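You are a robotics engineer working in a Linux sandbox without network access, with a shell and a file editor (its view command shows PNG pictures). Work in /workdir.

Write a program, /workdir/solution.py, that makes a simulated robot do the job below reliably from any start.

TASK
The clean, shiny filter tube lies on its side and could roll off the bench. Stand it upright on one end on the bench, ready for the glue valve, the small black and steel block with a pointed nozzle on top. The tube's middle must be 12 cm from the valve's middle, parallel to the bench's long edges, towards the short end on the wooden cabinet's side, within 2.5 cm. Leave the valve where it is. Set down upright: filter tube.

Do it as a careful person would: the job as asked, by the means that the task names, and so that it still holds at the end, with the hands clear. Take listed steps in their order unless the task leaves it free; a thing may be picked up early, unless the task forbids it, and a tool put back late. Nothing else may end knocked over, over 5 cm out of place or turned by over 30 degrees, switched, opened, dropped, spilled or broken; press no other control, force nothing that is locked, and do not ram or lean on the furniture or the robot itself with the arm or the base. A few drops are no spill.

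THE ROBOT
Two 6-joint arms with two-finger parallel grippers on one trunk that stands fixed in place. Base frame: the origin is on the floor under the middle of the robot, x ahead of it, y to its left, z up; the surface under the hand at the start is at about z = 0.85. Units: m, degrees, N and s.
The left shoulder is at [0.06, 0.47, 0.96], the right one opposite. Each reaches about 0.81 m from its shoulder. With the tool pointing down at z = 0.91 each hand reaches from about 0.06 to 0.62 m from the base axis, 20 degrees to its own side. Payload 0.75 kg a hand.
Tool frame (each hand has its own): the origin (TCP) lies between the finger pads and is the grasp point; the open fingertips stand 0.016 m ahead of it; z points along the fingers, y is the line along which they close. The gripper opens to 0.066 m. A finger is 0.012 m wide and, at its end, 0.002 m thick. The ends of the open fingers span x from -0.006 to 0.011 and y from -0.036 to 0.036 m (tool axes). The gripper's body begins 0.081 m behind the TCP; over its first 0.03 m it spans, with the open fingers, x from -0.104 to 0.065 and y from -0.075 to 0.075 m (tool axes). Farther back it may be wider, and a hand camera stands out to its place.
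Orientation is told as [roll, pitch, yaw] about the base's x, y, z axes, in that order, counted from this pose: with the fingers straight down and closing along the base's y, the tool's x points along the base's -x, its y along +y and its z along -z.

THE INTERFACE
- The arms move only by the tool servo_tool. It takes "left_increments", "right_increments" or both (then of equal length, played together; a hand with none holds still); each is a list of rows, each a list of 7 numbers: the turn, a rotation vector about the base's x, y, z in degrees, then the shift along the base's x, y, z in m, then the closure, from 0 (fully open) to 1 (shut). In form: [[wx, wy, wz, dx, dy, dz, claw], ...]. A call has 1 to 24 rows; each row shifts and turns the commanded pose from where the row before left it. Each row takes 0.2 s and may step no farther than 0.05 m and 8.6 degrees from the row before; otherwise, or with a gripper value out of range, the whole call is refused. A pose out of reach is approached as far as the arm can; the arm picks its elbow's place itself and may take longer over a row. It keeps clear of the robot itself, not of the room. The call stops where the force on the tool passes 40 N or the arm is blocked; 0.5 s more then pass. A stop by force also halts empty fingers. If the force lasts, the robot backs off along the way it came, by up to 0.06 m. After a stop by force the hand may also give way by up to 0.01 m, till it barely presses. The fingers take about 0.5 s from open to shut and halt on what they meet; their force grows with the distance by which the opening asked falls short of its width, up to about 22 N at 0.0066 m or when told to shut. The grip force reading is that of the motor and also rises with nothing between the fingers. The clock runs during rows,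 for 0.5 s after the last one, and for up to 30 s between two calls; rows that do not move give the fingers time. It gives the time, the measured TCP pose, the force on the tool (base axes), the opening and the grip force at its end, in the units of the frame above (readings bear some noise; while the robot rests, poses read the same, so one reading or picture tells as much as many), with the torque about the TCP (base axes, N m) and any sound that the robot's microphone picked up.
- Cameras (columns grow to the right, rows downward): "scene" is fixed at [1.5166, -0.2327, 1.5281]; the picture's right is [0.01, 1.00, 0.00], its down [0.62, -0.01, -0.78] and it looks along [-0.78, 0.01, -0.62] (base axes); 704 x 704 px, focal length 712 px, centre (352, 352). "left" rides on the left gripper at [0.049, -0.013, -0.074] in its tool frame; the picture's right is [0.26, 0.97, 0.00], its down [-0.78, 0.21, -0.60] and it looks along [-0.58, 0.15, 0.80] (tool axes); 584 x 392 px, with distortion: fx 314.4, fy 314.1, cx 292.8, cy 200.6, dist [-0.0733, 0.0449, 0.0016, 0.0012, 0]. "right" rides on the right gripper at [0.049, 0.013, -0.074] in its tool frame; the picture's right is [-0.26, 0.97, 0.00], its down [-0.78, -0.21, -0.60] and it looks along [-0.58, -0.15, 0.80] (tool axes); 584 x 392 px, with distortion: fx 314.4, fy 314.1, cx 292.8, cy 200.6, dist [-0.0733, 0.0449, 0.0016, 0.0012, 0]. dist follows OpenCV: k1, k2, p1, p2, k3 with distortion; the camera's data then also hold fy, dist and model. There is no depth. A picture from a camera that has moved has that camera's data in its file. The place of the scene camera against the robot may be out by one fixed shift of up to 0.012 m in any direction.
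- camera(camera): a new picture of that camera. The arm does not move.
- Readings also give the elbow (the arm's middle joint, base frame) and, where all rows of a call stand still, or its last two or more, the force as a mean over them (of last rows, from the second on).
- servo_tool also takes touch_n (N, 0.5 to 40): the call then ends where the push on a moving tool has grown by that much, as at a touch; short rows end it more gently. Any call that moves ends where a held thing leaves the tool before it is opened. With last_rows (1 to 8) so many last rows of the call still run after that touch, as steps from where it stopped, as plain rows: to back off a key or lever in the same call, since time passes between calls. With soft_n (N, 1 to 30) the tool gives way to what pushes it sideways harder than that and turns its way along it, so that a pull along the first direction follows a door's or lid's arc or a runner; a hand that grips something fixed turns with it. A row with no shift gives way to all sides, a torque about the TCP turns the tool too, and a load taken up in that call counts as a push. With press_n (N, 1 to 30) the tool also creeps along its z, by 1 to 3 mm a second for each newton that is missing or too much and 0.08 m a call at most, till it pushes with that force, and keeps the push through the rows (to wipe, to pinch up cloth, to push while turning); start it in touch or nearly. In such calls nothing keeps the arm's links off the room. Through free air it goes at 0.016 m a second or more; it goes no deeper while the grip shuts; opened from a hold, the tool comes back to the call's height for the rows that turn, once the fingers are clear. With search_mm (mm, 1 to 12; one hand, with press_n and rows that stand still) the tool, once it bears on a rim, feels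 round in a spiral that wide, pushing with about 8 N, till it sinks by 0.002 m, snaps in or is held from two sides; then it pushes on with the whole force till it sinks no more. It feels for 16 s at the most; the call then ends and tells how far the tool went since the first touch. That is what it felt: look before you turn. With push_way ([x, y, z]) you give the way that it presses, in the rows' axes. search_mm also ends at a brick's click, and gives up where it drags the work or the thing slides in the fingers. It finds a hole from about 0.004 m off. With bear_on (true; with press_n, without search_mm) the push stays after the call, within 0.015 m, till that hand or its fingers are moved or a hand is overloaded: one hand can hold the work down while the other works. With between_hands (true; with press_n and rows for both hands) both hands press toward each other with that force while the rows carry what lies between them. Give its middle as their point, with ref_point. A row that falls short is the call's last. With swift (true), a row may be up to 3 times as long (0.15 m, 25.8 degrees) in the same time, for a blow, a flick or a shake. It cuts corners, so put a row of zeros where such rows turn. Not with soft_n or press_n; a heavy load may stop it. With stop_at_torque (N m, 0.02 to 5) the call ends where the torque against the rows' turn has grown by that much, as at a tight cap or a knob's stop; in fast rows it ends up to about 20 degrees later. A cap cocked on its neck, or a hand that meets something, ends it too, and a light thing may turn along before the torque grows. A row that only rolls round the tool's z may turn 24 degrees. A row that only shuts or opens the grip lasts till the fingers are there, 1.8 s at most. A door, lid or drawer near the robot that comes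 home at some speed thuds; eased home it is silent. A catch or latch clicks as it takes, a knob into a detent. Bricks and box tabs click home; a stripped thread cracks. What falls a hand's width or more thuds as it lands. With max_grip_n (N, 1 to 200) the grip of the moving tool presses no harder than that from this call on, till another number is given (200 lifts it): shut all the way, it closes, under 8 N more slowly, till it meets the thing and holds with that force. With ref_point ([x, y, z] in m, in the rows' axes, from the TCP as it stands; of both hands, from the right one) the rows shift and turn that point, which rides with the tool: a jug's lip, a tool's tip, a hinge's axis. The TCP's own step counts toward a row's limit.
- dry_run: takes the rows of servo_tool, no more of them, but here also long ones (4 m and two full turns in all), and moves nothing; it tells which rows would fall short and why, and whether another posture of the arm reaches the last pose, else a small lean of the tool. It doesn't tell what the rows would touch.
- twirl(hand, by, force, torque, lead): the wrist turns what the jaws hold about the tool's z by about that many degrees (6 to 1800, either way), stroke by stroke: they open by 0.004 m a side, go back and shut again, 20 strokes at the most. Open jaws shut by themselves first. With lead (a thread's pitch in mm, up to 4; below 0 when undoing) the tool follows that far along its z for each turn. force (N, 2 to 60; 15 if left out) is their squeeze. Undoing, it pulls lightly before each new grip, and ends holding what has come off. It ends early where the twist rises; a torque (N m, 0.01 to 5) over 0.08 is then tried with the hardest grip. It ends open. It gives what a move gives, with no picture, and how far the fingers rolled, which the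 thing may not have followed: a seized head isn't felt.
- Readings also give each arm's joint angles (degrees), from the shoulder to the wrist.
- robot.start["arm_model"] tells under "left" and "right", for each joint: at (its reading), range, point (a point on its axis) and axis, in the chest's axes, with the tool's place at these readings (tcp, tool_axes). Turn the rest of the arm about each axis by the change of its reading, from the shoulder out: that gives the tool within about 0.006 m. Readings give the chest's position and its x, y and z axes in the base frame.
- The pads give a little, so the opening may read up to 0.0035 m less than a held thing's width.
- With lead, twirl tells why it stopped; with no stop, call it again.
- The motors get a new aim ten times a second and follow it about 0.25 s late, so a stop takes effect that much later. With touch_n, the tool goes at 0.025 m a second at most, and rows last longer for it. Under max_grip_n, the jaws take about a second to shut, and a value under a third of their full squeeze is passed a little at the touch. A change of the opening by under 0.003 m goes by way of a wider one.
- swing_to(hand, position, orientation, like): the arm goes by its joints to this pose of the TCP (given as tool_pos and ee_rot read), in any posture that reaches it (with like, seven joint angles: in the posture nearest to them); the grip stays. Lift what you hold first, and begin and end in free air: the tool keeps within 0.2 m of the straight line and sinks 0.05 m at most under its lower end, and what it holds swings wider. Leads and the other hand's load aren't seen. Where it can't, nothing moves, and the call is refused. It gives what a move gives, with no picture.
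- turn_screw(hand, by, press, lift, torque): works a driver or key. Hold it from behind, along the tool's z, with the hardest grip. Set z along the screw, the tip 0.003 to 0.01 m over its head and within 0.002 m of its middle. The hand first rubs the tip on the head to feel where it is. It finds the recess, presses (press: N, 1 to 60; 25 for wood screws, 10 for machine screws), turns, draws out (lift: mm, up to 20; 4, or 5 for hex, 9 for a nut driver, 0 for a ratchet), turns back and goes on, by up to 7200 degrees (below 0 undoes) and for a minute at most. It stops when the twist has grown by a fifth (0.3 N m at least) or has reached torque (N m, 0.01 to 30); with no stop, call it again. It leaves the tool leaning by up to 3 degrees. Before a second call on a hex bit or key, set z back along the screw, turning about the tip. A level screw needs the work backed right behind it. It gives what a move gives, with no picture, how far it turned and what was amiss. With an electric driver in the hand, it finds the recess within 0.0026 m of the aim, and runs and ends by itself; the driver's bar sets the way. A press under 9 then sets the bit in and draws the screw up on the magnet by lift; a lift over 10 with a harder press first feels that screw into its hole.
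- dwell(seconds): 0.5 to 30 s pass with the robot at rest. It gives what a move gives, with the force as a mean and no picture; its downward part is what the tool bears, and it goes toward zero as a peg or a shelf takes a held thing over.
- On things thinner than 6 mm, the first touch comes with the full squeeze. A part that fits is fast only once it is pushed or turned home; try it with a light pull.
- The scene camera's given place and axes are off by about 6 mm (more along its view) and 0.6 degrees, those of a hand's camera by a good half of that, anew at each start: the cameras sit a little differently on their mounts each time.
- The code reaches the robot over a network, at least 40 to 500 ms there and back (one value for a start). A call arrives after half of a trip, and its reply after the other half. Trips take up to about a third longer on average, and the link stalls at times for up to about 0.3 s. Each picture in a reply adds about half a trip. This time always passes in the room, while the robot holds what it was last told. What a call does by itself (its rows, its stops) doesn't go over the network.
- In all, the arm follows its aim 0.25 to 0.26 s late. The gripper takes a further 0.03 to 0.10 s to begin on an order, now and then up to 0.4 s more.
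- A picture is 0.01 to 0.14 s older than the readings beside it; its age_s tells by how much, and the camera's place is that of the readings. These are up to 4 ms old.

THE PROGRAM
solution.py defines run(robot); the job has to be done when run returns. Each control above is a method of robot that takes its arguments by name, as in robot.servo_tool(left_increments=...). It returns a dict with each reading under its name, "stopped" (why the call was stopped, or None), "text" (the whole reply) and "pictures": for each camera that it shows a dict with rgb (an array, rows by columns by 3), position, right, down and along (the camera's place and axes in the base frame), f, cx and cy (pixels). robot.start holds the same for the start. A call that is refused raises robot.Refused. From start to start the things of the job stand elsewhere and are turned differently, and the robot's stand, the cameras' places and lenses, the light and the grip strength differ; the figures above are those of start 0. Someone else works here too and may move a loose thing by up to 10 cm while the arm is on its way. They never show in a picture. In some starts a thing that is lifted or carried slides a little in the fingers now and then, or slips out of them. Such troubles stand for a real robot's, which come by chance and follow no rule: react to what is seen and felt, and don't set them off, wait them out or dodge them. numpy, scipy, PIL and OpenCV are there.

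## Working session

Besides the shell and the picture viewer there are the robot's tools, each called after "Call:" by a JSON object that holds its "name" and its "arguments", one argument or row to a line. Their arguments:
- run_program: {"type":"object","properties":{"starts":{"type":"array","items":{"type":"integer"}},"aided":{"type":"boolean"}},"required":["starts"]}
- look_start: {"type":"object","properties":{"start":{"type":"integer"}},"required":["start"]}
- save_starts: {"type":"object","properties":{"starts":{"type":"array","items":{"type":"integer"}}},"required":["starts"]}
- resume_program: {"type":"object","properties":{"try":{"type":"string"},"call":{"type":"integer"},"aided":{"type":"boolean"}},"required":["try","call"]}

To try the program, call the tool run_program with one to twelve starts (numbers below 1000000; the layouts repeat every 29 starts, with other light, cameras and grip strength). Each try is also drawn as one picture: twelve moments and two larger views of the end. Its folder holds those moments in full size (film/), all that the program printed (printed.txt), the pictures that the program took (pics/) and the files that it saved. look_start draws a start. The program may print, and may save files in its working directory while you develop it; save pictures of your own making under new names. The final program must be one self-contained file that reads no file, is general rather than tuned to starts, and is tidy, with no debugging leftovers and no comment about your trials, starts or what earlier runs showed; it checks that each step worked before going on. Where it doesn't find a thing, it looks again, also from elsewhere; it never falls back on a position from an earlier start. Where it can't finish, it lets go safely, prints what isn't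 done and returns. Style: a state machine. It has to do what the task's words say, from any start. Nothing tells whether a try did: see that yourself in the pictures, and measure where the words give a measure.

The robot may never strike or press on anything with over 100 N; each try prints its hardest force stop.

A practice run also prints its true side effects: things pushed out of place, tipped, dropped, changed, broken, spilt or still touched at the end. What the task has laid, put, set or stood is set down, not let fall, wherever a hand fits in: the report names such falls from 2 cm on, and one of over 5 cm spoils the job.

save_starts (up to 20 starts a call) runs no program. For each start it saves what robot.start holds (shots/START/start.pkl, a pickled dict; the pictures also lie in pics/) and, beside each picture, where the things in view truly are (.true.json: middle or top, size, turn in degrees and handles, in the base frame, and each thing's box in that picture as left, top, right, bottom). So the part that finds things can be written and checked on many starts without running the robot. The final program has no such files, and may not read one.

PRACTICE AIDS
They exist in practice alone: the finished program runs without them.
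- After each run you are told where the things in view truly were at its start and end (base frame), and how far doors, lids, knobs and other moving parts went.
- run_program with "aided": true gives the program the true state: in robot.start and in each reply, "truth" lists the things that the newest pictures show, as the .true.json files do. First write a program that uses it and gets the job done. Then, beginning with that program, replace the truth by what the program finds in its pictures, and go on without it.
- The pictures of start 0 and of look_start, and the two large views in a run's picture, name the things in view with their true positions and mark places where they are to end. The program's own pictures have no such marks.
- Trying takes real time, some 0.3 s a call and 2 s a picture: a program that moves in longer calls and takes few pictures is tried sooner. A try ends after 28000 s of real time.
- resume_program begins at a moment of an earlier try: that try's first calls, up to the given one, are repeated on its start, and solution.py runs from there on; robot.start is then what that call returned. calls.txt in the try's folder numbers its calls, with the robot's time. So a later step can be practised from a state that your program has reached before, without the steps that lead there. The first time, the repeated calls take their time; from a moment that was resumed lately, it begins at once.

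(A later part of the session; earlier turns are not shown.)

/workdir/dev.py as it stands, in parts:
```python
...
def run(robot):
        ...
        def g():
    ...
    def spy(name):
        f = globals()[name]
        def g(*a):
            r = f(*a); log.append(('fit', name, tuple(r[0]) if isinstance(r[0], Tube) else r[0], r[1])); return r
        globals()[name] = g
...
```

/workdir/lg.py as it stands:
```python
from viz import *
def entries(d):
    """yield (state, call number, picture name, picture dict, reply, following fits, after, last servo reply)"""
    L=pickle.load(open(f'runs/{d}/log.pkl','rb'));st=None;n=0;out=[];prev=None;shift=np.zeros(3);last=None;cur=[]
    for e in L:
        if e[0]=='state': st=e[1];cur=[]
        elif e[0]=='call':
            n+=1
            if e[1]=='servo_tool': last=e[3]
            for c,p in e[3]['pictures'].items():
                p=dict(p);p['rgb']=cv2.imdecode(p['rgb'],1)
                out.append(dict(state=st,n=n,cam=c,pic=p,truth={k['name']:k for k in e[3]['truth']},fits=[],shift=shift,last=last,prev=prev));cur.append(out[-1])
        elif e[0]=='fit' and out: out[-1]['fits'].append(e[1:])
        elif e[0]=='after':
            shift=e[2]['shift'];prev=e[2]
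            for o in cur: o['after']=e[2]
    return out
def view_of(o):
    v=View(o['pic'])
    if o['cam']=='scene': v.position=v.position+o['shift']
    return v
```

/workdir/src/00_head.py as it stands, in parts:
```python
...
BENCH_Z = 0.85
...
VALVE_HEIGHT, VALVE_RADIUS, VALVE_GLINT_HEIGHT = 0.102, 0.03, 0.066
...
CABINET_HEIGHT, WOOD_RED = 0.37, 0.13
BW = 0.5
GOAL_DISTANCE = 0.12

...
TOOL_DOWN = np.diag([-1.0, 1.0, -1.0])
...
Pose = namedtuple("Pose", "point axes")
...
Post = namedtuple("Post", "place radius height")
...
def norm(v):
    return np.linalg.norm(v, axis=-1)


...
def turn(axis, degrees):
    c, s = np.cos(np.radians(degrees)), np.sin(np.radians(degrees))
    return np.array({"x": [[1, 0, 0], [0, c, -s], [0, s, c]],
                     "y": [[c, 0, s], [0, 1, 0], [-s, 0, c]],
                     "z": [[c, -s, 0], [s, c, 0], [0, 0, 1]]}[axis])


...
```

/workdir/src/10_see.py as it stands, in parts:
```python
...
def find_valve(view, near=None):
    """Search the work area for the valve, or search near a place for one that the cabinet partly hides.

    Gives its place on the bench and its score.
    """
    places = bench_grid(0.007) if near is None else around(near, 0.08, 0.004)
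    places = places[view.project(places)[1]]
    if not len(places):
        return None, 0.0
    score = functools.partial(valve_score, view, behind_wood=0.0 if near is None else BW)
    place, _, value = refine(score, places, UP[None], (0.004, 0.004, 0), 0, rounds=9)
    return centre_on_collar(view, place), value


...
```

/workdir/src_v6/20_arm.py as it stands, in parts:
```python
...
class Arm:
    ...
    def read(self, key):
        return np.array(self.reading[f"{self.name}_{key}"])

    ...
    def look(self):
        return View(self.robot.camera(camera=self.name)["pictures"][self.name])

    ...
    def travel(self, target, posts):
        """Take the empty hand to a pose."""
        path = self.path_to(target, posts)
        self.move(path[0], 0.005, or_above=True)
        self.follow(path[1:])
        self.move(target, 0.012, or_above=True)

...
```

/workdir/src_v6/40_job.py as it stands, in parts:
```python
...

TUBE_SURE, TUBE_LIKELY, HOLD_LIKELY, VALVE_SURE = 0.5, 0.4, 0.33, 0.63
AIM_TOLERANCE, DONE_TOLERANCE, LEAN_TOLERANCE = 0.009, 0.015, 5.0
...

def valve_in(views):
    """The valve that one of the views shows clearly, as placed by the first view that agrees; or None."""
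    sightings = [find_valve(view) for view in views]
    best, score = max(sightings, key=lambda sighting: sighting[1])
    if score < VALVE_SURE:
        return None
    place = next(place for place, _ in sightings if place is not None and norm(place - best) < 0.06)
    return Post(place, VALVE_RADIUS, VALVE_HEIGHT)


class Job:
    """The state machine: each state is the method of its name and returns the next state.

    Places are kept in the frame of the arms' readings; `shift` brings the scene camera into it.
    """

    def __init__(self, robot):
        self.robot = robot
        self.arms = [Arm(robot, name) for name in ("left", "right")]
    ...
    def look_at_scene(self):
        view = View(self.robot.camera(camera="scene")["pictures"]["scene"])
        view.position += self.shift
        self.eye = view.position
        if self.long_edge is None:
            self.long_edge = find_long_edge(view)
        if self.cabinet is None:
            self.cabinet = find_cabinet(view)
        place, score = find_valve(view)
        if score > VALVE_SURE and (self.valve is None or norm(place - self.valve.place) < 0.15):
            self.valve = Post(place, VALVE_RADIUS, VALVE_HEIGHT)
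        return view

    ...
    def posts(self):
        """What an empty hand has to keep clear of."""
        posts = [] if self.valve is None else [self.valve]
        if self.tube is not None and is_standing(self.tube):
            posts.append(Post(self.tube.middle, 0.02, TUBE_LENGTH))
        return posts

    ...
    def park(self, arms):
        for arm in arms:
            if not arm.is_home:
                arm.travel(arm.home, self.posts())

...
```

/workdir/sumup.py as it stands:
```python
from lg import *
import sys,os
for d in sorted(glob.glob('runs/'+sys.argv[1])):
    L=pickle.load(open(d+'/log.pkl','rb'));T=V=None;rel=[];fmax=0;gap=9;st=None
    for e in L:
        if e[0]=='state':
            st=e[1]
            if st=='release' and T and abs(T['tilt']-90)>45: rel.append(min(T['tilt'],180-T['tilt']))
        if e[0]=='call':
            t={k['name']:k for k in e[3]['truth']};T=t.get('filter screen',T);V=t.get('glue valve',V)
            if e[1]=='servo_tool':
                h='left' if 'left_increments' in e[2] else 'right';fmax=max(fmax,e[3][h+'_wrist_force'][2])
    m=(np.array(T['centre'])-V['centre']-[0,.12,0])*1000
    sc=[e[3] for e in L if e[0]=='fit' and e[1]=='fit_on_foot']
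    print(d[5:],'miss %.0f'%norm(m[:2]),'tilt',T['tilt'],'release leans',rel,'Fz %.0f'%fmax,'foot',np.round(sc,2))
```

View /workdir/v/i.png

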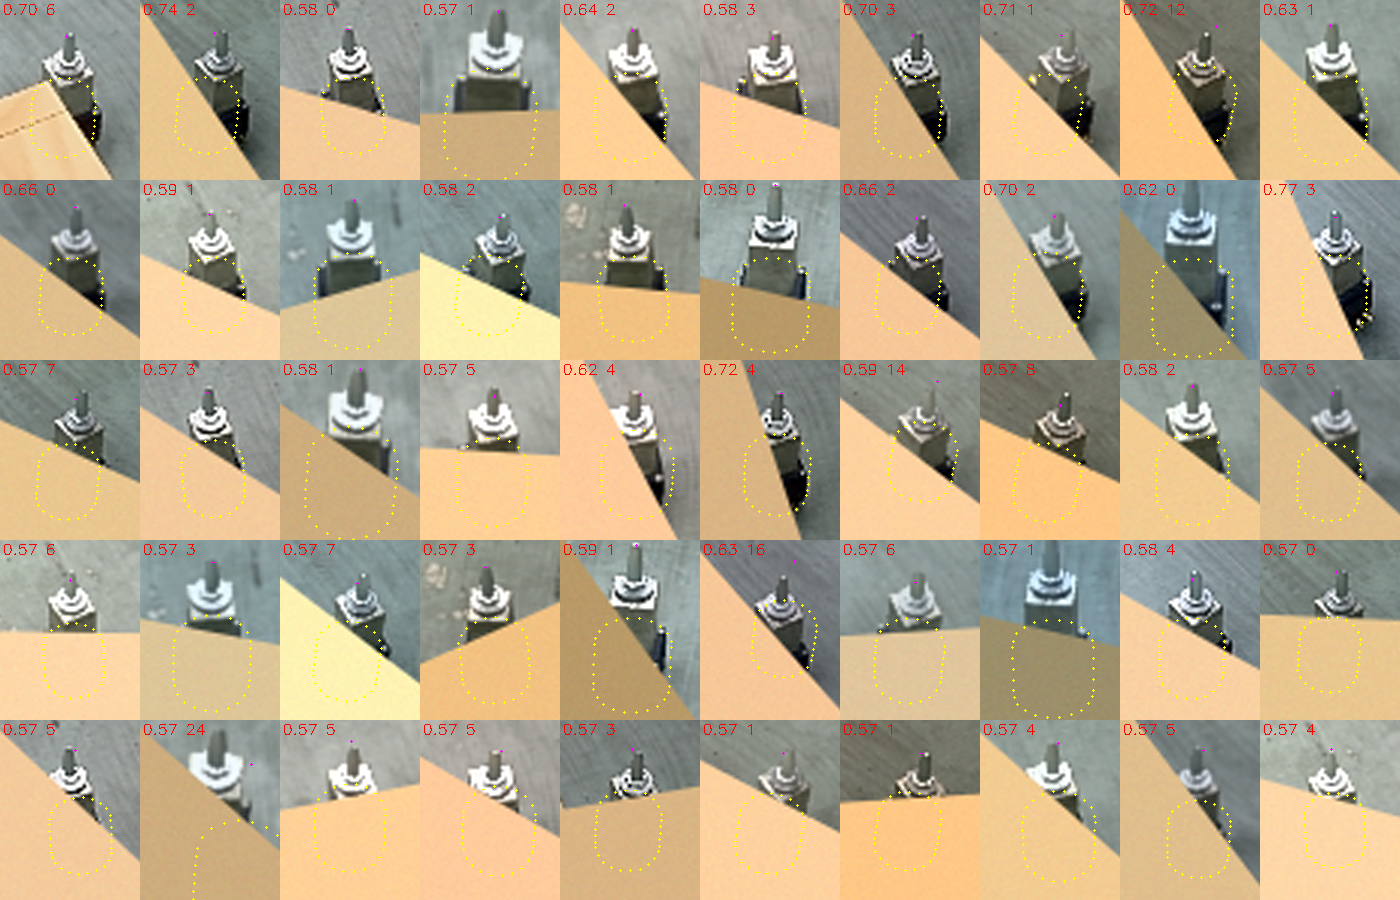

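```bash
cd /workdir && python - <<'EOF'
p='src/00_head.py';s=open(p).read()
s=s.replace("BW = 0.5\n","");open(p,'w').write(s)
p='src/10_see.py';s=open(p).read()
s=s.replace("else BW)","else 0.5)");open(p,'w').write(s)
p='src/40_job.py';s=open(p).read()
old=s[s.index('def valve_in('):s.index('class Job:')]
new='''def valve_in(scene, views):
    """The valve that a hand's view shows, placed more exactly by the scene camera if that shows its top; or None."""
    rough, score = max(map(find_valve, views), key=lambda sighting: sighting[1])
    if score < VALVE_SURE:
        return None
    place, score = find_valve(scene, near=rough)
    return Post(place if score > VALVE_LIKELY else rough, VALVE_RADIUS, VALVE_HEIGHT)


'''
s=s.replace(old,new)
s=s.replace("TUBE_SURE, TUBE_LIKELY, HOLD_LIKELY, VALVE_SURE = 0.5, 0.4, 0.33, 0.63","TUBE_SURE, TUBE_LIKELY, HOLD_LIKELY, VALVE_SURE, VALVE_LIKELY = 0.5, 0.4, 0.33, 0.63, 0.55")
s=s.replace("valve_in(views)\n        sightings","valve_in(views[0], views[1:])\n        sightings")
s=s.replace("if score > VALVE_SURE and (self.valve is None or norm(place - self.valve.place) < 0.15):","if score > VALVE_SURE + (0 if self.valve is None else norm(place - self.valve.place)):")
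open(p,'w').write(s)
p='dev.py';s=open(p).read()
s=s.replace("def g(*a):\n            r = f(*a)","def g(*a, **k):\n            r = f(*a, **k)")
open(p,'w').write(s)
EOF
cat > tw_sweep.py <<'EOF'


def TWEAK(job):
    run0 = job.run
    def sweep():
        job.park(job.arms)
        for arm in job.arms:
            for x, aside, z, p, yaw in ((.31, .5, .2, 22, 0), (.28, .15, .26, 35, 20), (.28, 0, .26, 22, 20), (.34, .3, .32, 22, 20), (.28, .15, .2, 45, 20)):
                s = arm.linkage.shoulder[1]
                arm.travel(Pose(np.array([x, aside * s, BENCH_Z + z]), turn('z', -yaw * np.sign(s)) @ turn('y', -p) @ TOOL_DOWN), job.posts())
                arm.look()
            job.park([arm])
    def run():
        sweep(); run0(); sweep()
    job.run = run
EOF
./build.sh dev tw_sweep.py; grep -n "VALVE_SURE" src/40_job.py
```

```text
5:TUBE_SURE, TUBE_LIKELY, HOLD_LIKELY, VALVE_SURE, VALVE_LIKELY = 0.5, 0.4, 0.33, 0.63, 0.55
22:    if score < VALVE_SURE:
65:        if score > VALVE_SURE + (0 if self.valve is None else norm(place - self.valve.place)):
```

Call:
{"name": "run_program", "arguments": {
  "starts": [1038,3055,3130,3041,3084,3104,3207,3200,3161,3093,3096,3190],
  "aided": true
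}}

```text
start 1038: the program ran to its end; ended at 368 s after 336 calls; force stops 0; side effects: none; picture: runs/042_start1038/film.png
truly, at the start (base frame, m): filter screen middle [0.443, 0.17, 0.864], turned -90.0 degrees; bench middle top [0.8, -0.08, 0.85], turned -90.0 degrees; glue valve nozzle middle [0.576, -0.053, 0.935], turned -90.0 degrees; glue valve middle [0.576, -0.052, 0.886], turned -90.0 degrees
truly, at the end (base frame, m): filter screen middle [0.587, 0.066, 0.907], turned 6.0 degrees; bench middle top [0.8, -0.08, 0.85], turned -90.0 degrees; parts scale tare button middle [0.524, -0.55, 0.869], slid to -0.0 (shut 0.0, open 0.002)
truly, parts that move: parts scale tare button slides from 0 (shut) to 2 (open) mm: -0 at the start, -0 to -0 on the way, -0 at the end; seals drawer slides from 0 (shut) to 190 (open) mm: 0 at the start, 0 to 0 on the way, 0 at the end; discs drawer slides from 0 (shut) to 190 (open) mm: 0 at the start, 0 to 0 on the way, 0 at the end; needle case lid turns from 0 (shut) to 170 (open) degrees: -0 at the start, -0 to -0 on the way, -0 at the end; needle case lid turns from 0 (shut) to 170 (open) degrees: -0 at the start, -0 to -0 on the way, -0 at the end; needle case lid turns from 0 (shut) to 170 (open) degrees: -0 at the start, -0 to -0 on the way, -0 at the end; needle case lid turns from 0 (shut) to 170 (open) degrees: -0 at the start, -0 to -0 on the way, -0 at the end; nozzle case lid turns from 0 (shut) to 170 (open) degrees: -0 at the start, -0 to -0 on the way, -0 at the end
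Done: the filter tube stands 8 mm from its place beside the valve.
surv sear plan appr plan appr plan appr plan appr alig grip carr set_ rele surv plan appr plan appr alig grip carr set_ insp carr set_ insp carr set_ insp carr set_ insp rele surv plan appr alig grip carr set_ insp carr set_ insp carr set_ insp rele surv

start 3055: the program ran to its end; ended at 219 s after 148 calls; force stops 0; side effects: none; picture: runs/042_start3055/film.png
truly, at the start (base frame, m): filter screen middle [0.493, 0.12, 0.864], turned -90.0 degrees; bench middle top [0.85, -0.13, 0.85], turned -90.0 degrees; glue valve nozzle middle [0.579, -0.288, 0.935], turned -90.0 degrees; glue valve middle [0.579, -0.287, 0.886], turned -90.0 degrees; rubber stamp middle [0.57, 0.78, 0.889], turned -85.0 degrees; ink pad middle [0.65, 0.645, 0.858], turned -90.0 degrees; stock card middle [0.66, 0.775, 0.85], its own corners [[0.62, 0.837, 0.85], [0.624, 0.71, 0.85], [0.7, 0.713, 0.85], [0.696, 0.84, 0.85]], 100% lying open
truly, at the end (base frame, m): filter screen middle [0.586, -0.167, 0.907], turned 100.0 degrees; bench middle top [0.85, -0.13, 0.85], turned -90.0 degrees; glue valve nozzle middle [0.579, -0.288, 0.935], turned -90.0 degrees; glue valve middle [0.579, -0.287, 0.886], turned -90.0 degrees
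truly, parts that move: discs drawer slides from 0 (shut) to 190 (open) mm: 0 at the start, 0 to 0 on the way, 0 at the end; seals drawer slides from 0 (shut) to 190 (open) mm: 0 at the start, 0 to 0 on the way, 0 at the end; needle case lid turns from 0 (shut) to 170 (open) degrees: -0 at the start, -0 to -0 on the way, -0 at the end; needles drawer slides from 0 (shut) to 190 (open) mm: 0 at the start, 0 to 0 on the way, 0 at the end; needle case lid turns from 0 (shut) to 170 (open) degrees: -0 at the start, -0 to -0 on the way, -0 at the end; needle case lid turns from 0 (shut) to 170 (open) degrees: -0 at the start, -0 to -0 on the way, -0 at the end; needle case lid turns from 0 (shut) to 170 (open) degrees: -0 at the start, -0 to -0 on the way, -0 at the end; nozzle case lid turns from 0 (shut) to 170 (open) degrees: -0 at the start, -0 to -0 on the way, -0 at the end
Setback: the tube slid in the fingers.
Done: the filter tube stands 8 mm from its place beside the valve.
surv plan appr plan appr alig grip carr set_ rele surv plan appr alig grip carr !the tube slid in the fingers reco carr set_ insp rele surv

start 3130: the program ran to its end; ended at 241 s after 173 calls; force stops 0; side effects: none; picture: runs/042_start3130/film.png
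truly, at the start (base frame, m): filter screen middle [0.493, 0.07, 0.864], turned -90.0 degrees; bench middle top [0.85, -0.18, 0.85], turned -90.0 degrees; glue valve nozzle middle [0.523, -0.201, 0.935], turned -90.0 degrees; glue valve middle [0.523, -0.2, 0.886], turned -90.0 degrees; rubber stamp middle [0.57, 0.73, 0.889], turned -85.0 degrees; ink pad middle [0.65, 0.595, 0.858], turned -90.0 degrees; stock card middle [0.66, 0.725, 0.85], its own corners [[0.62, 0.787, 0.85], [0.624, 0.66, 0.85], [0.7, 0.663, 0.85], [0.696, 0.79, 0.85]], 100% lying open
truly, at the end (base frame, m): filter screen middle [0.52, -0.083, 0.907], turned 41.0 degrees; bench middle top [0.85, -0.18, 0.85], turned -90.0 degrees; glue valve nozzle middle [0.523, -0.201, 0.935], turned -90.0 degrees; glue valve middle [0.523, -0.2, 0.886], turned -90.0 degrees
truly, parts that move: discs drawer slides from 0 (shut) to 190 (open) mm: 0 at the start, 0 to 0 on the way, 0 at the end; seals drawer slides from 0 (shut) to 190 (open) mm: 0 at the start, 0 to 0 on the way, 0 at the end; needle case lid turns from 0 (shut) to 170 (open) degrees: -0 at the start, -0 to -0 on the way, -0 at the end; needles drawer slides from 0 (shut) to 190 (open) mm: 0 at the start, 0 to 0 on the way, 0 at the end; needle case lid turns from 0 (shut) to 170 (open) degrees: -0 at the start, -0 to -0 on the way, -0 at the end; needle case lid turns from 0 (shut) to 170 (open) degrees: -0 at the start, -0 to -0 on the way, -0 at the end; needle case lid turns from 0 (shut) to 170 (open) degrees: -0 at the start, -0 to -0 on the way, -0 at the end; nozzle case lid turns from 0 (shut) to 170 (open) degrees: -0 at the start, -0 to -0 on the way, -0 at the end
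Done: the filter tube stands 4 mm from its place beside the valve.
surv plan appr plan appr alig grip carr set_ insp rele surv plan appr plan appr alig grip carr set_ insp carr set_ insp rele surv

start 3041: the program ran to its end; ended at 232 s after 199 calls; force stops 0; side effects: none; picture: runs/042_start3041/film.png
truly, at the start (base frame, m): filter screen middle [0.443, 0.12, 0.864], turned -90.0 degrees; bench middle top [0.8, -0.13, 0.85], turned -90.0 degrees; glue valve nozzle middle [0.625, -0.25, 0.935], turned -90.0 degrees; glue valve middle [0.625, -0.249, 0.886], turned -90.0 degrees
truly, at the end (base frame, m): filter screen middle [0.627, -0.133, 0.907], turned -78.0 degrees; bench middle top [0.8, -0.13, 0.85], turned -90.0 degrees; parts scale tare button middle [0.524, -0.6, 0.869], slid to -0.0 (shut 0.0, open 0.002); glue valve nozzle middle [0.625, -0.25, 0.935], turned -90.0 degrees
truly, parts that move: parts scale tare button slides from 0 (shut) to 2 (open) mm: -0 at the start, -0 to -0 on the way, -0 at the end; seals drawer slides from 0 (shut) to 190 (open) mm: 0 at the start, 0 to 0 on the way, 0 at the end; discs drawer slides from 0 (shut) to 190 (open) mm: 0 at the start, 0 to 0 on the way, 0 at the end; needles drawer slides from 0 (shut) to 190 (open) mm: 0 at the start, 0 to 0 on the way, 0 at the end; needle case lid turns from 0 (shut) to 170 (open) degrees: -0 at the start, -0 to -0 on the way, -0 at the end; needle case lid turns from 0 (shut) to 170 (open) degrees: -0 at the start, -0 to -0 on the way, -0 at the end; needle case lid turns from 0 (shut) to 170 (open) degrees: -0 at the start, -0 to -0 on the way, -0 at the end; needle case lid turns from 0 (shut) to 170 (open) degrees: -0 at the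 start, -0 to -0 on the way, -0 at the end
Done: the filter tube stands 2 mm from its place beside the valve.
surv plan appr alig plan appr plan appr alig grip carr set_ rele surv plan appr alig grip carr set_ insp carr set_ insp carr set_ insp rele surv

start 3084: the program ran to its end; ended at 182 s after 149 calls; force stops 0; side effects: none; picture: runs/042_start3084/film.png
truly, at the start (base frame, m): filter screen middle [0.493, 0.12, 0.864], turned -90.0 degrees; bench middle top [0.85, -0.13, 0.85], turned -90.0 degrees; glue valve nozzle middle [0.579, -0.288, 0.935], turned -90.0 degrees; glue valve middle [0.579, -0.287, 0.886], turned -90.0 degrees
truly, at the end (base frame, m): filter screen middle [0.577, -0.161, 0.907], turned 128.0 degrees; bench middle top [0.85, -0.13, 0.85], turned -90.0 degrees; glue valve nozzle middle [0.579, -0.288, 0.935], turned -90.0 degrees; glue valve middle [0.579, -0.287, 0.886], turned -90.0 degrees
truly, parts that move: discs drawer slides from 0 (shut) to 190 (open) mm: 0 at the start, 0 to 0 on the way, 0 at the end; seals drawer slides from 0 (shut) to 190 (open) mm: 0 at the start, 0 to 0 on the way, 0 at the end; needle case lid turns from 0 (shut) to 170 (open) degrees: -0 at the start, -0 to -0 on the way, -0 at the end; needles drawer slides from 0 (shut) to 190 (open) mm: 0 at the start, 0 to 0 on the way, 0 at the end; needle case lid turns from 0 (shut) to 170 (open) degrees: -0 at the start, -0 to -0 on the way, -0 at the end; needle case lid turns from 0 (shut) to 170 (open) degrees: -0 at the start, -0 to -0 on the way, -0 at the end; needle case lid turns from 0 (shut) to 170 (open) degrees: -0 at the start, -0 to -0 on the way, -0 at the end; nozzle case lid turns from 0 (shut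) to 170 (open) degrees: -0 at the start, -0 to -0 on the way, -0 at the end
Setback: the left arm was stopped: stopped in row 5 (left hand): the held thing left the tool; the commanded pose is now the measured one.
Done: the filter tube stands 3 mm from its place beside the valve.
surv plan appr alig grip carr !the left arm was stopped: stopped in row 5 (left hand): the held thing left the tool; the  reco surv plan appr alig grip carr set_ insp carr set_ insp rele surv

start 3104: the program ran to its end; ended at 127 s after 92 calls; force stops 0; side effects: none; picture: runs/042_start3104/film.png
truly, at the start (base frame, m): filter screen middle [0.443, 0.12, 0.864], turned -90.0 degrees; bench middle top [0.8, -0.13, 0.85], turned -90.0 degrees; glue valve nozzle middle [0.492, -0.053, 0.935], turned -90.0 degrees; glue valve middle [0.492, -0.052, 0.886], turned -90.0 degrees; needles drawer middle [0.815, 0.239, 1.078], slid to 0.0 (shut 0.0, open 0.19); seals drawer middle [0.815, 0.239, 0.987], slid to 0.0 (shut 0.0, open 0.19)
truly, at the end (base frame, m): filter screen middle [0.494, 0.061, 0.907], turned -1.0 degrees; bench middle top [0.8, -0.13, 0.85], turned -90.0 degrees; parts scale tare button middle [0.524, -0.6, 0.869], slid to -0.0 (shut 0.0, open 0.002); glue valve nozzle middle [0.492, -0.053, 0.935], turned -90.0 degrees
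truly, parts that move: needles drawer slides from 0 (shut) to 190 (open) mm: 0 at the start, 0 to 0 on the way, 0 at the end; seals drawer slides from 0 (shut) to 190 (open) mm: 0 at the start, 0 to 0 on the way, 0 at the end; parts scale tare button slides from 0 (shut) to 2 (open) mm: -0 at the start, -0 to -0 on the way, -0 at the end; discs drawer slides from 0 (shut) to 190 (open) mm: 0 at the start, 0 to 0 on the way, 0 at the end; needle case lid turns from 0 (shut) to 170 (open) degrees: -0 at the start, -0 to -0 on the way, -0 at the end; returns drawer slides from 0 (shut) to 190 (open) mm: 0 at the start, 0 to 0 on the way, 0 at the end; needle case lid turns from 0 (shut) to 170 (open) degrees: -0 at the start, -0 to -0 on the way, -0 at the end; needle case lid turns from 0 (shut) to 170 (open) degrees: -0 at the start, -0 to -0 on the way, -0 at the end
Done: the filter tube stands 7 mm from its place beside the valve.
surv plan appr alig grip carr set_ insp rele surv

start 3207: the program ran to its end; ended at 203 s after 131 calls; force stops 0; side effects: none; picture: runs/042_start3207/film.png
truly, at the start (base frame, m): filter screen middle [0.493, 0.17, 0.864], turned -90.0 degrees; bench middle top [0.85, -0.08, 0.85], turned -90.0 degrees; glue valve nozzle middle [0.606, -0.159, 0.935], turned -90.0 degrees; glue valve middle [0.606, -0.158, 0.886], turned -90.0 degrees
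truly, at the end (base frame, m): filter screen middle [0.61, -0.042, 0.907], turned 152.0 degrees; bench middle top [0.85, -0.08, 0.85], turned -90.0 degrees; parts scale tare button middle [0.574, -0.55, 0.869], slid to -0.0 (shut 0.0, open 0.002)
truly, parts that move: parts scale tare button slides from 0 (shut) to 2 (open) mm: -0 at the start, -0 to -0 on the way, -0 at the end; discs drawer slides from 0 (shut) to 190 (open) mm: 0 at the start, 0 to 0 on the way, 0 at the end; seals drawer slides from 0 (shut) to 190 (open) mm: 0 at the start, 0 to 0 on the way, 0 at the end; needles drawer slides from 0 (shut) to 190 (open) mm: 0 at the start, 0 to 0 on the way, 0 at the end; returns drawer slides from 0 (shut) to 190 (open) mm: 0 at the start, 0 to 0 on the way, 0 at the end; needle case lid turns from 0 (shut) to 170 (open) degrees: -0 at the start, -0 to -0 on the way, -0 at the end; screens drawer slides from 0 (shut) to 190 (open) mm: 0 at the start, 0 to 0 on the way, 0 at the end; needle case lid turns from 0 (shut) to 170 (open) degrees: -0 at the start, -0 to -0 on the way, -0 at the end
Done: the filter tube stands 6 mm from its place beside the valve.
surv plan appr alig plan appr alig grip carr set_ insp carr set_ insp rele surv

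start 3200: the program ran to its end; ended at 246 s after 178 calls; force stops 0; side effects: none; picture: runs/042_start3200/film.png
truly, at the start (base frame, m): filter screen middle [0.493, 0.12, 0.864], turned -90.0 degrees; bench middle top [0.85, -0.13, 0.85], turned -90.0 degrees; rubber stamp middle [0.57, 0.78, 0.889], turned -85.0 degrees; ink pad middle [0.65, 0.645, 0.858], turned -90.0 degrees; stock card middle [0.66, 0.775, 0.85], its own corners [[0.62, 0.837, 0.85], [0.624, 0.71, 0.85], [0.7, 0.713, 0.85], [0.696, 0.84, 0.85]], 100% lying open; glue valve nozzle middle [0.579, -0.288, 0.935], turned -90.0 degrees; glue valve middle [0.579, -0.287, 0.886], turned -90.0 degrees
truly, at the end (base frame, m): filter screen middle [0.58, -0.172, 0.907], turned -85.0 degrees; bench middle top [0.85, -0.13, 0.85], turned -90.0 degrees; glue valve nozzle middle [0.579, -0.288, 0.935], turned -90.0 degrees; glue valve middle [0.579, -0.287, 0.886], turned -90.0 degrees
truly, parts that move: discs drawer slides from 0 (shut) to 190 (open) mm: 0 at the start, 0 to 0 on the way, 0 at the end; seals drawer slides from 0 (shut) to 190 (open) mm: 0 at the start, 0 to 0 on the way, 0 at the end; needle case lid turns from 0 (shut) to 170 (open) degrees: -0 at the start, -0 to -0 on the way, -0 at the end; needles drawer slides from 0 (shut) to 190 (open) mm: 0 at the start, 0 to 0 on the way, 0 at the end; needle case lid turns from 0 (shut) to 170 (open) degrees: -0 at the start, -0 to -0 on the way, -0 at the end; needle case lid turns from 0 (shut) to 170 (open) degrees: -0 at the start, -0 to -0 on the way, -0 at the end; needle case lid turns from 0 (shut) to 170 (open) degrees: -0 at the start, -0 to -0 on the way, -0 at the end; nozzle case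 lid turns from 0 (shut) to 170 (open) degrees: -0 at the start, -0 to -0 on the way, -0 at the end
Done: the filter tube stands 3 mm from its place beside the valve.
surv plan appr plan appr alig grip carr set_ rele surv plan appr plan appr alig grip carr set_ insp carr set_ insp rele surv

start 3161: the program ran to its end; ended at 180 s after 97 calls; force stops 0; side effects: none; picture: runs/042_start3161/film.png
truly, at the start (base frame, m): filter screen middle [0.443, 0.07, 0.864], turned -90.0 degrees; bench middle top [0.8, -0.18, 0.85], turned -90.0 degrees; rubber stamp middle [0.52, 0.73, 0.889], turned -85.0 degrees; glue valve nozzle middle [0.552, -0.132, 0.935], turned -90.0 degrees; glue valve middle [0.552, -0.131, 0.886], turned -90.0 degrees; stock card middle [0.61, 0.725, 0.85], its own corners [[0.57, 0.787, 0.85], [0.574, 0.66, 0.85], [0.65, 0.663, 0.85], [0.646, 0.79, 0.85]], 100% lying open; ink pad middle [0.6, 0.595, 0.858], turned -90.0 degrees
truly, at the end (base frame, m): filter screen middle [0.558, -0.009, 0.907], turned 155.0 degrees; bench middle top [0.8, -0.18, 0.85], turned -90.0 degrees; glue valve nozzle middle [0.552, -0.132, 0.935], turned -90.0 degrees; glue valve middle [0.552, -0.131, 0.886], turned -90.0 degrees
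truly, parts that move: discs drawer slides from 0 (shut) to 190 (open) mm: 0 at the start, 0 to 0 on the way, 0 at the end; seals drawer slides from 0 (shut) to 190 (open) mm: 0 at the start, 0 to 0 on the way, 0 at the end; needles drawer slides from 0 (shut) to 190 (open) mm: 0 at the start, 0 to 0 on the way, 0 at the end; needle case lid turns from 0 (shut) to 170 (open) degrees: -0 at the start, -0 to -0 on the way, -0 at the end; needle case lid turns from 0 (shut) to 170 (open) degrees: -0 at the start, -0 to -0 on the way, -0 at the end; needle case lid turns from 0 (shut) to 170 (open) degrees: -0 at the start, -0 to -0 on the way, -0 at the end; nozzle case lid turns from 0 (shut) to 170 (open) degrees: -0 at the start, -0 to -0 on the way, -0 at the end; returns drawer slides from 0 (shut) to 190 (open) mm: 0 at the start, 0 to 0 on the way, 0 at the end
Done: the filter tube stands 10 mm from its place beside the valve.
surv plan appr plan appr plan appr alig grip carr set_ insp rele surv

start 3093: the program ran to its end; ended at 161 s after 122 calls; force stops 0; side effects: none; picture: runs/042_start3093/film.png
truly, at the start (base frame, m): filter screen middle [0.443, 0.07, 0.864], turned -90.0 degrees; bench middle top [0.8, -0.18, 0.85], turned -90.0 degrees; glue valve nozzle middle [0.485, -0.222, 0.935], turned -90.0 degrees; glue valve middle [0.485, -0.221, 0.886], turned -90.0 degrees; valve needle middle [0.785, -0.233, 0.856], turned -89.0 degrees; valve needle middle [0.788, -0.185, 0.856], turned -89.0 degrees; valve needle middle [0.788, -0.281, 0.856], turned -89.0 degrees
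truly, at the end (base frame, m): filter screen middle [0.486, -0.092, 0.907], turned 16.0 degrees; bench middle top [0.8, -0.18, 0.85], turned -90.0 degrees; glue valve nozzle middle [0.485, -0.222, 0.935], turned -90.0 degrees; glue valve middle [0.485, -0.221, 0.886], turned -90.0 degrees
truly, parts that move: discs drawer slides from 0 (shut) to 190 (open) mm: 0 at the start, 0 to 0 on the way, 0 at the end; seals drawer slides from 0 (shut) to 190 (open) mm: 0 at the start, 0 to 0 on the way, 0 at the end; needle case lid turns from 0 (shut) to 170 (open) degrees: -0 at the start, -0 to -0 on the way, -0 at the end; needles drawer slides from 0 (shut) to 190 (open) mm: 0 at the start, 0 to 0 on the way, 0 at the end; needle case lid turns from 0 (shut) to 170 (open) degrees: -0 at the start, -0 to -0 on the way, -0 at the end; needle case lid turns from 0 (shut) to 170 (open) degrees: -0 at the start, -0 to -0 on the way, -0 at the end; needle case lid turns from 0 (shut) to 170 (open) degrees: -0 at the start, -0 to -0 on the way, -0 at the end; nozzle case lid turns from 0 (shut) to 170 (open) degrees: -0 at the start, -0 to -0 on the way, -0 at the end
Done: the filter tube stands 5 mm from its place beside the valve.
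surv plan appr plan appr alig grip carr set_ insp carr set_ insp rele surv

start 3096: the program ran to its end; ended at 195 s after 135 calls; force stops 0; side effects: none; picture: runs/042_start3096/film.png
truly, at the start (base frame, m): filter screen middle [0.443, 0.17, 0.864], turned -90.0 degrees; bench middle top [0.8, -0.08, 0.85], turned -90.0 degrees; glue valve nozzle middle [0.606, -0.232, 0.935], turned -90.0 degrees; glue valve middle [0.606, -0.231, 0.886], turned -90.0 degrees
truly, at the end (base frame, m): filter screen middle [0.605, -0.102, 0.907], turned 141.0 degrees; bench middle top [0.8, -0.08, 0.85], turned -90.0 degrees; parts scale tare button middle [0.524, -0.55, 0.869], slid to -0.0 (shut 0.0, open 0.002); glue valve nozzle middle [0.606, -0.232, 0.935], turned -90.0 degrees; glue valve middle [0.606, -0.231, 0.886], turned -90.0 degrees
truly, parts that move: parts scale tare button slides from 0 (shut) to 2 (open) mm: -0 at the start, -0 to -0 on the way, -0 at the end; discs drawer slides from 0 (shut) to 190 (open) mm: 0 at the start, 0 to 0 on the way, 0 at the end; needle case lid turns from 0 (shut) to 170 (open) degrees: -0 at the start, -0 to -0 on the way, -0 at the end; needle case lid turns from 0 (shut) to 170 (open) degrees: -0 at the start, -0 to -0 on the way, -0 at the end; needle case lid turns from 0 (shut) to 170 (open) degrees: -0 at the start, -0 to -0 on the way, -0 at the end; needle case lid turns from 0 (shut) to 170 (open) degrees: -0 at the start, -0 to -0 on the way, -0 at the end; seals drawer slides from 0 (shut) to 190 (open) mm: 0 at the start, 0 to 0 on the way, 0 at the end; nozzle case lid turns from 0 (shut) to 170 (open) degrees: -0 at the start, -0 to -0 on the way, -0 at the end
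Done: the filter tube stands 6 mm from its place beside the valve.
surv plan appr plan appr plan appr alig grip carr set_ insp carr set_ insp rele surv

start 3190: the program ran to its end; ended at 155 s after 120 calls; force stops 0; side effects: none; picture: runs/042_start3190/film.png
truly, at the start (base frame, m): filter screen middle [0.443, 0.07, 0.864], turned -90.0 degrees; bench middle top [0.8, -0.18, 0.85], turned -90.0 degrees; glue valve nozzle middle [0.552, -0.132, 0.935], turned -90.0 degrees; glue valve middle [0.552, -0.131, 0.886], turned -90.0 degrees
truly, at the end (base frame, m): filter screen middle [0.559, -0.017, 0.907], turned 28.0 degrees; bench middle top [0.8, -0.18, 0.85], turned -90.0 degrees; glue valve nozzle middle [0.552, -0.132, 0.935], turned -90.0 degrees; glue valve middle [0.552, -0.131, 0.886], turned -90.0 degrees
truly, parts that move: discs drawer slides from 0 (shut) to 190 (open) mm: 0 at the start, 0 to 0 on the way, 0 at the end; seals drawer slides from 0 (shut) to 190 (open) mm: 0 at the start, 0 to 0 on the way, 0 at the end; needle case lid turns from 0 (shut) to 170 (open) degrees: -0 at the start, -0 to -0 on the way, -0 at the end; needles drawer slides from 0 (shut) to 190 (open) mm: 0 at the start, 0 to 0 on the way, 0 at the end; needle case lid turns from 0 (shut) to 170 (open) degrees: -0 at the start, -0 to -0 on the way, -0 at the end; needle case lid turns from 0 (shut) to 170 (open) degrees: -0 at the start, -0 to -0 on the way, -0 at the end; nozzle case lid turns from 0 (shut) to 170 (open) degrees: -0 at the start, -0 to -0 on the way, -0 at the end; returns drawer slides from 0 (shut) to 190 (open) mm: 0 at the start, 0 to 0 on the way, 0 at the end
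Done: the filter tube stands 7 mm from its place beside the valve.
surv plan appr plan appr alig grip carr set_ insp carr set_ insp rele surv
```

```bash
cd /workdir && python show.py 042_start1038 | cut -c1-220 | head -70; python sumup.py '042*'
```

```text
runs/042_start1038
  SURVEY T(443 170 14) y0 t90 valve (534 -430) 0.46; _tube (434 163 14) yaw1 tilt0 0.72;
  SEARCH T(443 170 14) y0 t90 valve (534 -430) 0.46; T(443 170 14) y0 t90 T(443 170 14) y0 t90 T(443 170 14) y0 t90 T(443 170 14) y0 t90 valve (780 -125) 0.34; valve (530 -21) 0.43; valve (508 -132) 0.18; valve (605 -83)
  PLAN left c1.2 th52 (434 163 14) yaw1 tilt0 az0
  APPROACH T(443 170 14) y0 t90 _hand (466 202 -5) yaw3 tilt0 0.82; T(443 170 14) y0 t90 valve (481 183) 0.46; _tube (434 163 14) yaw1 tilt0 0.72; shift(33 39)
  PLAN left c2.3 th60 (466 202 -5) yaw3 tilt0 az0
  APPROACH T(419 263 15) y-43 t90 _hand (418 281 5) yaw-43 tilt-2 0.61; T(419 263 15) y-43 t90 valve (466 312) 0.45; _tube (441 297 14) yaw-42 tilt-0 0.62; shift(9 23)
  PLAN left c3.8 th60 (418 281 5) yaw-43 tilt-0 az0
  APPROACH T(419 263 15) y-43 t90 _hand (430 253 4) yaw-42 tilt2 0.87; T(419 263 15) y-43 t90 valve (440 298) 0.45; _tube (417 281 14) yaw-42 tilt-0 0.62; shift(21 -4)
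  PLAN left c7.0 th70 (430 253 4) yaw-42 tilt0 az0
  APPROACH T(419 263 15) y-43 t90 _hand (423 259 -1) yaw-43 tilt2 0.86; T(419 263 15) y-43 t90 valve (454 269) 0.49; _tube (430 253 14) yaw-42 tilt-0 0.61; shift(14 2)
  ALIGN T(419 263 15) y-43 t90 _hand (427 263 -0) yaw-42 tilt2 0.88;
  GRIP 19.0/5 18.9/13 | #58 t92 p(414 274 19) w27.5 T(418 262 15) y-42 t90
  CARRY T(420 263 41) y-45 t90 H(s70 a12 p12 0.70) T(416 165 66) y-44 t85 H(s69 a12 p11 0.68) T(383 79 41) y35 t92 H(s66 a29 p13 0.66) T(379 72 38) y43 t93 H(s69 a29 p17 0.68) left c5.0 th70 (390 90 14) yaw30 tilt0 az0 |
  SET_DOWN 39.0/4 36.6/4 32.9/5 29.3/6 24.9/5 20.7/5 18.7/6 17.5/12 17.4/19 | #77 t112 p(374 78 17) w27.2 T(380 69 14) y28 t90
  RELEASE | #84 t124 p(232 370 243) w65.7 T(380 69 14) y29 t90
  SURVEY T(380 69 14) y29 t90 valve (422 91) 0.61; _tube (385 63 14) yaw29 tilt0 0.84;
  PLAN left c0.7 th52 (385 63 14) yaw29 tilt0 az0
  APPROACH T(380 69 14) y29 t90 _hand (391 103 -4) yaw31 tilt-0 0.80; T(380 69 14) y29 t90 valve (424 92) 0.62; _tube (385 62 14) yaw29 tilt0 0.84; shift(21 42)
  PLAN left c1.7 th60 (391 103 -4) yaw31 tilt-0 az0
  APPROACH T(380 69 14) y29 t90 _hand (390 95 -1) yaw30 tilt-0 0.84; T(380 69 14) y29 t90 valve (431 133) 0.63; _tube (392 102 14) yaw29 tilt0 0.83; shift(19 35)
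  ALIGN T(380 69 14) y29 t90 _hand (389 92 0) yaw30 tilt-1 0.86;
  GRIP 25.8/6 21.6/5 18.5/7 18.4/10 18.2/16 | #102 t143 p(371 83 18) w27.6 T(378 73 14) y27 t90
  CARRY T(380 72 41) y29 t90 H(s56 a17 p13 0.77) T(451 61 64) y-20 t88 H(s56 a17 p13 0.70) T(516 56 103) y-47 t63 H(s54 a17 p15 0.68) T(562 65 113) y-79 t20 H(s58 a15 p12 0.70) T(580 68 97) y88 t6 H(s58 a15 p11 0.66) lef
  SET_DOWN 101.2/5 97.7/5 93.2/6 90.1/5 85.3/6 81.1/5 77.3/5 72.3/5 69.9/5 67.3/6 67.4/8 67.2/9 | #126 t168 p(590 95 67) w28.0 T(580 68 58) y88 t4
  INSPECT T(580 68 58) y88 t4 H(s59 a15 p11 0.71) T(580 69 58) y88 t4 valve (366 36) 0.53; _foot (588 103 58) lean4 0.58; shift(32 25)
  CARRY T(583 67 91) y88 t5 H(s58 a15 p12 0.67) T(584 61 105) y-90 t8 H(s58 a16 p13 0.61) left c1.1 th61 (603 85 57) lean0 az-5 | #133 t173 p(592 87 113) w28.0 T(584 61 105) y-90 t8
  SET_DOWN 113.4/1 114.2/3 112.8/4 111.5/4 106.8/6 103.6/4 99.0/5 95.4/5 90.7/5 87.1/6 82.9/5 78.7/5 74.6/5 70.9/4 67.9/6 68.0/7 68.2/8 68.1/11 | #152 t188 p(592 86 68) w27.9 T(582 59 58) y-89 t9
  INSPECT T(582 59 58) y-89 t9 H(s58 a15 p11 0.71) T(582 59 58) y-89 t9 valve (507 8) 0.60; _foot (600 76 59) lean9 0.55; shift(37 33)
  CARRY T(584 58 89) y-89 t10 H(s58 a15 p11 0.67) T(590 68 93) y-90 t8 H(s57 a16 p12 0.66) left c1.4 th61 (609 93 57) lean0 az-4 | #159 t193 p(598 93 100) w27.9 T(590 67 93) y-90 t8
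  SET_DOWN 101.8/-2 103.3/-1 103.1/0 101.9/1 101.9/2 102.2/3 100.9/4 97.5/5 93.2/5 88.4/4 84.2/5 80.3/5 76.6/4 72.7/4 68.0/6 67.5/6 67.6/8 67.8/10 | #178 t209 p(600 92 67) w27.4 T(590 65 58) y-90 t8
  INSPECT T(590 65 58) y-90 t8 H(s58 a14 p11 0.67) T(590 66 58) y-90 t8 valve (521 20) 0.53; _foot (616 98 58) lean4 0.51; shift(32 26)
  CARRY T(592 64 90) y-90 t8 H(s58 a15 p12 0.63) T(587 64 91) y-87 t6 H(s58 a14 p11 0.64) left c1.1 th60 (604 87 57) lean0 az-5 | #185 t214 p(595 90 97) w27.4 T(587 64 91) y-87 t6
  SET_DOWN 99.0/-4 100.2/-2 100.2/-0 100.7/1 98.1/2 98.5/3 98.2/4 95.3/5 91.3/5 87.5/5 83.4/5 78.7/5 75.9/5 71.9/5 68.1/4 66.9/7 67.0/9 66.9/10 | #204 t229 p(595 88 67) w27.4 T(586 61 58) y-88 t7
  INSPECT T(586 61 58) y-88 t7 H(s59 a14 p11 0.67) T(586 61 58) y-87 t7 valve (512 10) 0.58; _foot (606 88 58) lean2 0.52; shift(32 26)
  RELEASE | #214 t244 p(232 371 242) w66.1 T(591 57 57) y-89 t0
  SURVEY T(591 57 57) y-89 t0 valve (566 -404) 0.46; _tube (618 79 57) lean0 0.54;
  PLAN left c1.0 th52 (618 79 57) lean0 az-5
  APPROACH T(591 57 57) y-89 t0 _hand (601 82 41) lean5 0.72; T(591 57 57) y-89 t0 valve (328 28) 0.61; _tube (618 79 57) lean0 0.54; shift(15 29)
  ALIGN T(591 57 57) y-89 t0 _hand (606 82 44) lean4 0.81;
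  GRIP | #225 t258 p(604 81 66) w27.1 T(592 59 57) y-89 t1
  CARRY T(594 60 96) y-88 t1 H(s56 a16 p5 0.75) T(572 69 101) y-82 t0 H(s56 a17 p4 0.77) left c0.1 th52 (587 89 57) lean0 az-6 | #230 t261 p(586 91 109) w26.1 T(572 69 101) y-82 t1
  SET_DOWN 108.1/0 108.1/2 106.7/3 105.1/2 104.3/3 103.3/4 103.2/4 99.5/5 96.4/4 91.7/6 88.3/5 84.8/5 80.4/5 74.8/4 71.6/5 68.7/6 67.1/7 67.2/9 67.1/11 | #250 t278 p(586 89 67) w25.6 T(570 66 57) y-84 t1
  INSPECT T(570 66 57) y-84 t1 H(s57 a17 p4 0.82) T(570 66 57) y-84 t1 valve (534 70) 0.49; _foot (580 95 58) lean4 0.62; shift(24 22)
  CARRY T(572 66 92) y-83 t1 H(s57 a17 p4 0.74) T(581 59 115) y-81 t6 H(s57 a17 p4 0.72) left c0.4 th56 (596 82 57) lean0 az-6 | #257 t282 p(595 82 123) w25.6 T(581 59 115) y-81 t6
  SET_DOWN 123.7/6 120.3/5 117.8/5 112.8/6 107.8/6 104.0/6 100.2/5 97.5/5 92.6/6 88.9/5 85.1/4 80.5/5 77.6/5 73.7/4 69.1/5 68.9/7 68.8/8 68.7/10 | #276 t297 p(594 81 68) w25.6 T(578 56 58) y-82 t5
  INSPECT T(578 56 58) y-82 t4 H(s59 a16 p4 0.80) T(577 57 58) y-82 t4 valve (504 -6) 0.56; _foot (592 70 58) lean8 0.53; shift(30 32)
  CARRY T(580 56 91) y-82 t5 H(s58 a16 p4 0.74) T(584 65 101) y-84 t6 H(s58 a17 p4 0.71) left c0.9 th60 (602 92 57) lean0 az-5 | #283 t302 p(599 89 110) w25.6 T(584 65 101) y-84 t6
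  SET_DOWN 110.4/-1 109.1/0 106.6/2 106.2/1 106.2/4 105.1/4 103.4/5 100.4/4 96.4/5 92.1/5 87.9/4 83.3/4 80.1/5 76.2/4 71.7/4 70.1/6 70.3/8 70.1/8 70.1/10 | #303 t318 p(599 91 69) w25.5 T(582 66 58) y-84 t5
  INSPECT T(582 66 58) y-84 t5 H(s60 a16 p3 0.76) T(582 66 58) y-84 t5 valve (513 16) 0.54; _foot (607 95 58) lean5 0.50; shift(30 32)
  RELEASE | #313 t333 p(232 372 243) w65.7 T(587 66 57) y-84 t0
  SURVEY T(587 66 57) y-84 t0 valve (564 -399) 0.46; _tube (610 92 57) lean0 0.60;
042_start1038 miss 11 tilt 0 release leans [7, 5] Fz 19 foot [0.58 0.55 0.51 0.52 0.62 0.53 0.5 ]
042_start3041 miss 4 tilt 180 release leans [1] Fz 19 foot [0.79 0.81 0.76]
042_start3055 miss 7 tilt 0 release leans [3] Fz 16 foot [0.72]
042_start3084 miss 6 tilt 0 release leans [1] Fz 16 foot [0.77 0.73]
042_start3093 miss 9 tilt 0 release leans [3] Fz 15 foot [0.62 0.57]
042_start3096 miss 9 tilt 0 release leans [3] Fz 14 foot [0.66 0.62]
042_start3104 miss 7 tilt 0 release leans [2] Fz 16 foot [0.7]
042_start3130 miss 4 tilt 0 release leans [1, 0] Fz 16 foot [0.26 0.72 0.73]
042_start3161 miss 6 tilt 0 release leans [4] Fz 14 foot [0.77]
042_start3190 miss 9 tilt 0 release leans [4] Fz 19 foot [0.65 0.57]
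042_start3200 miss 5 tilt 0 release leans [1] Fz 18 foot [0.77 0.79]
042_start3207 miss 6 tilt 0 release leans [3] Fz 16 foot [0.78 0.77]
```

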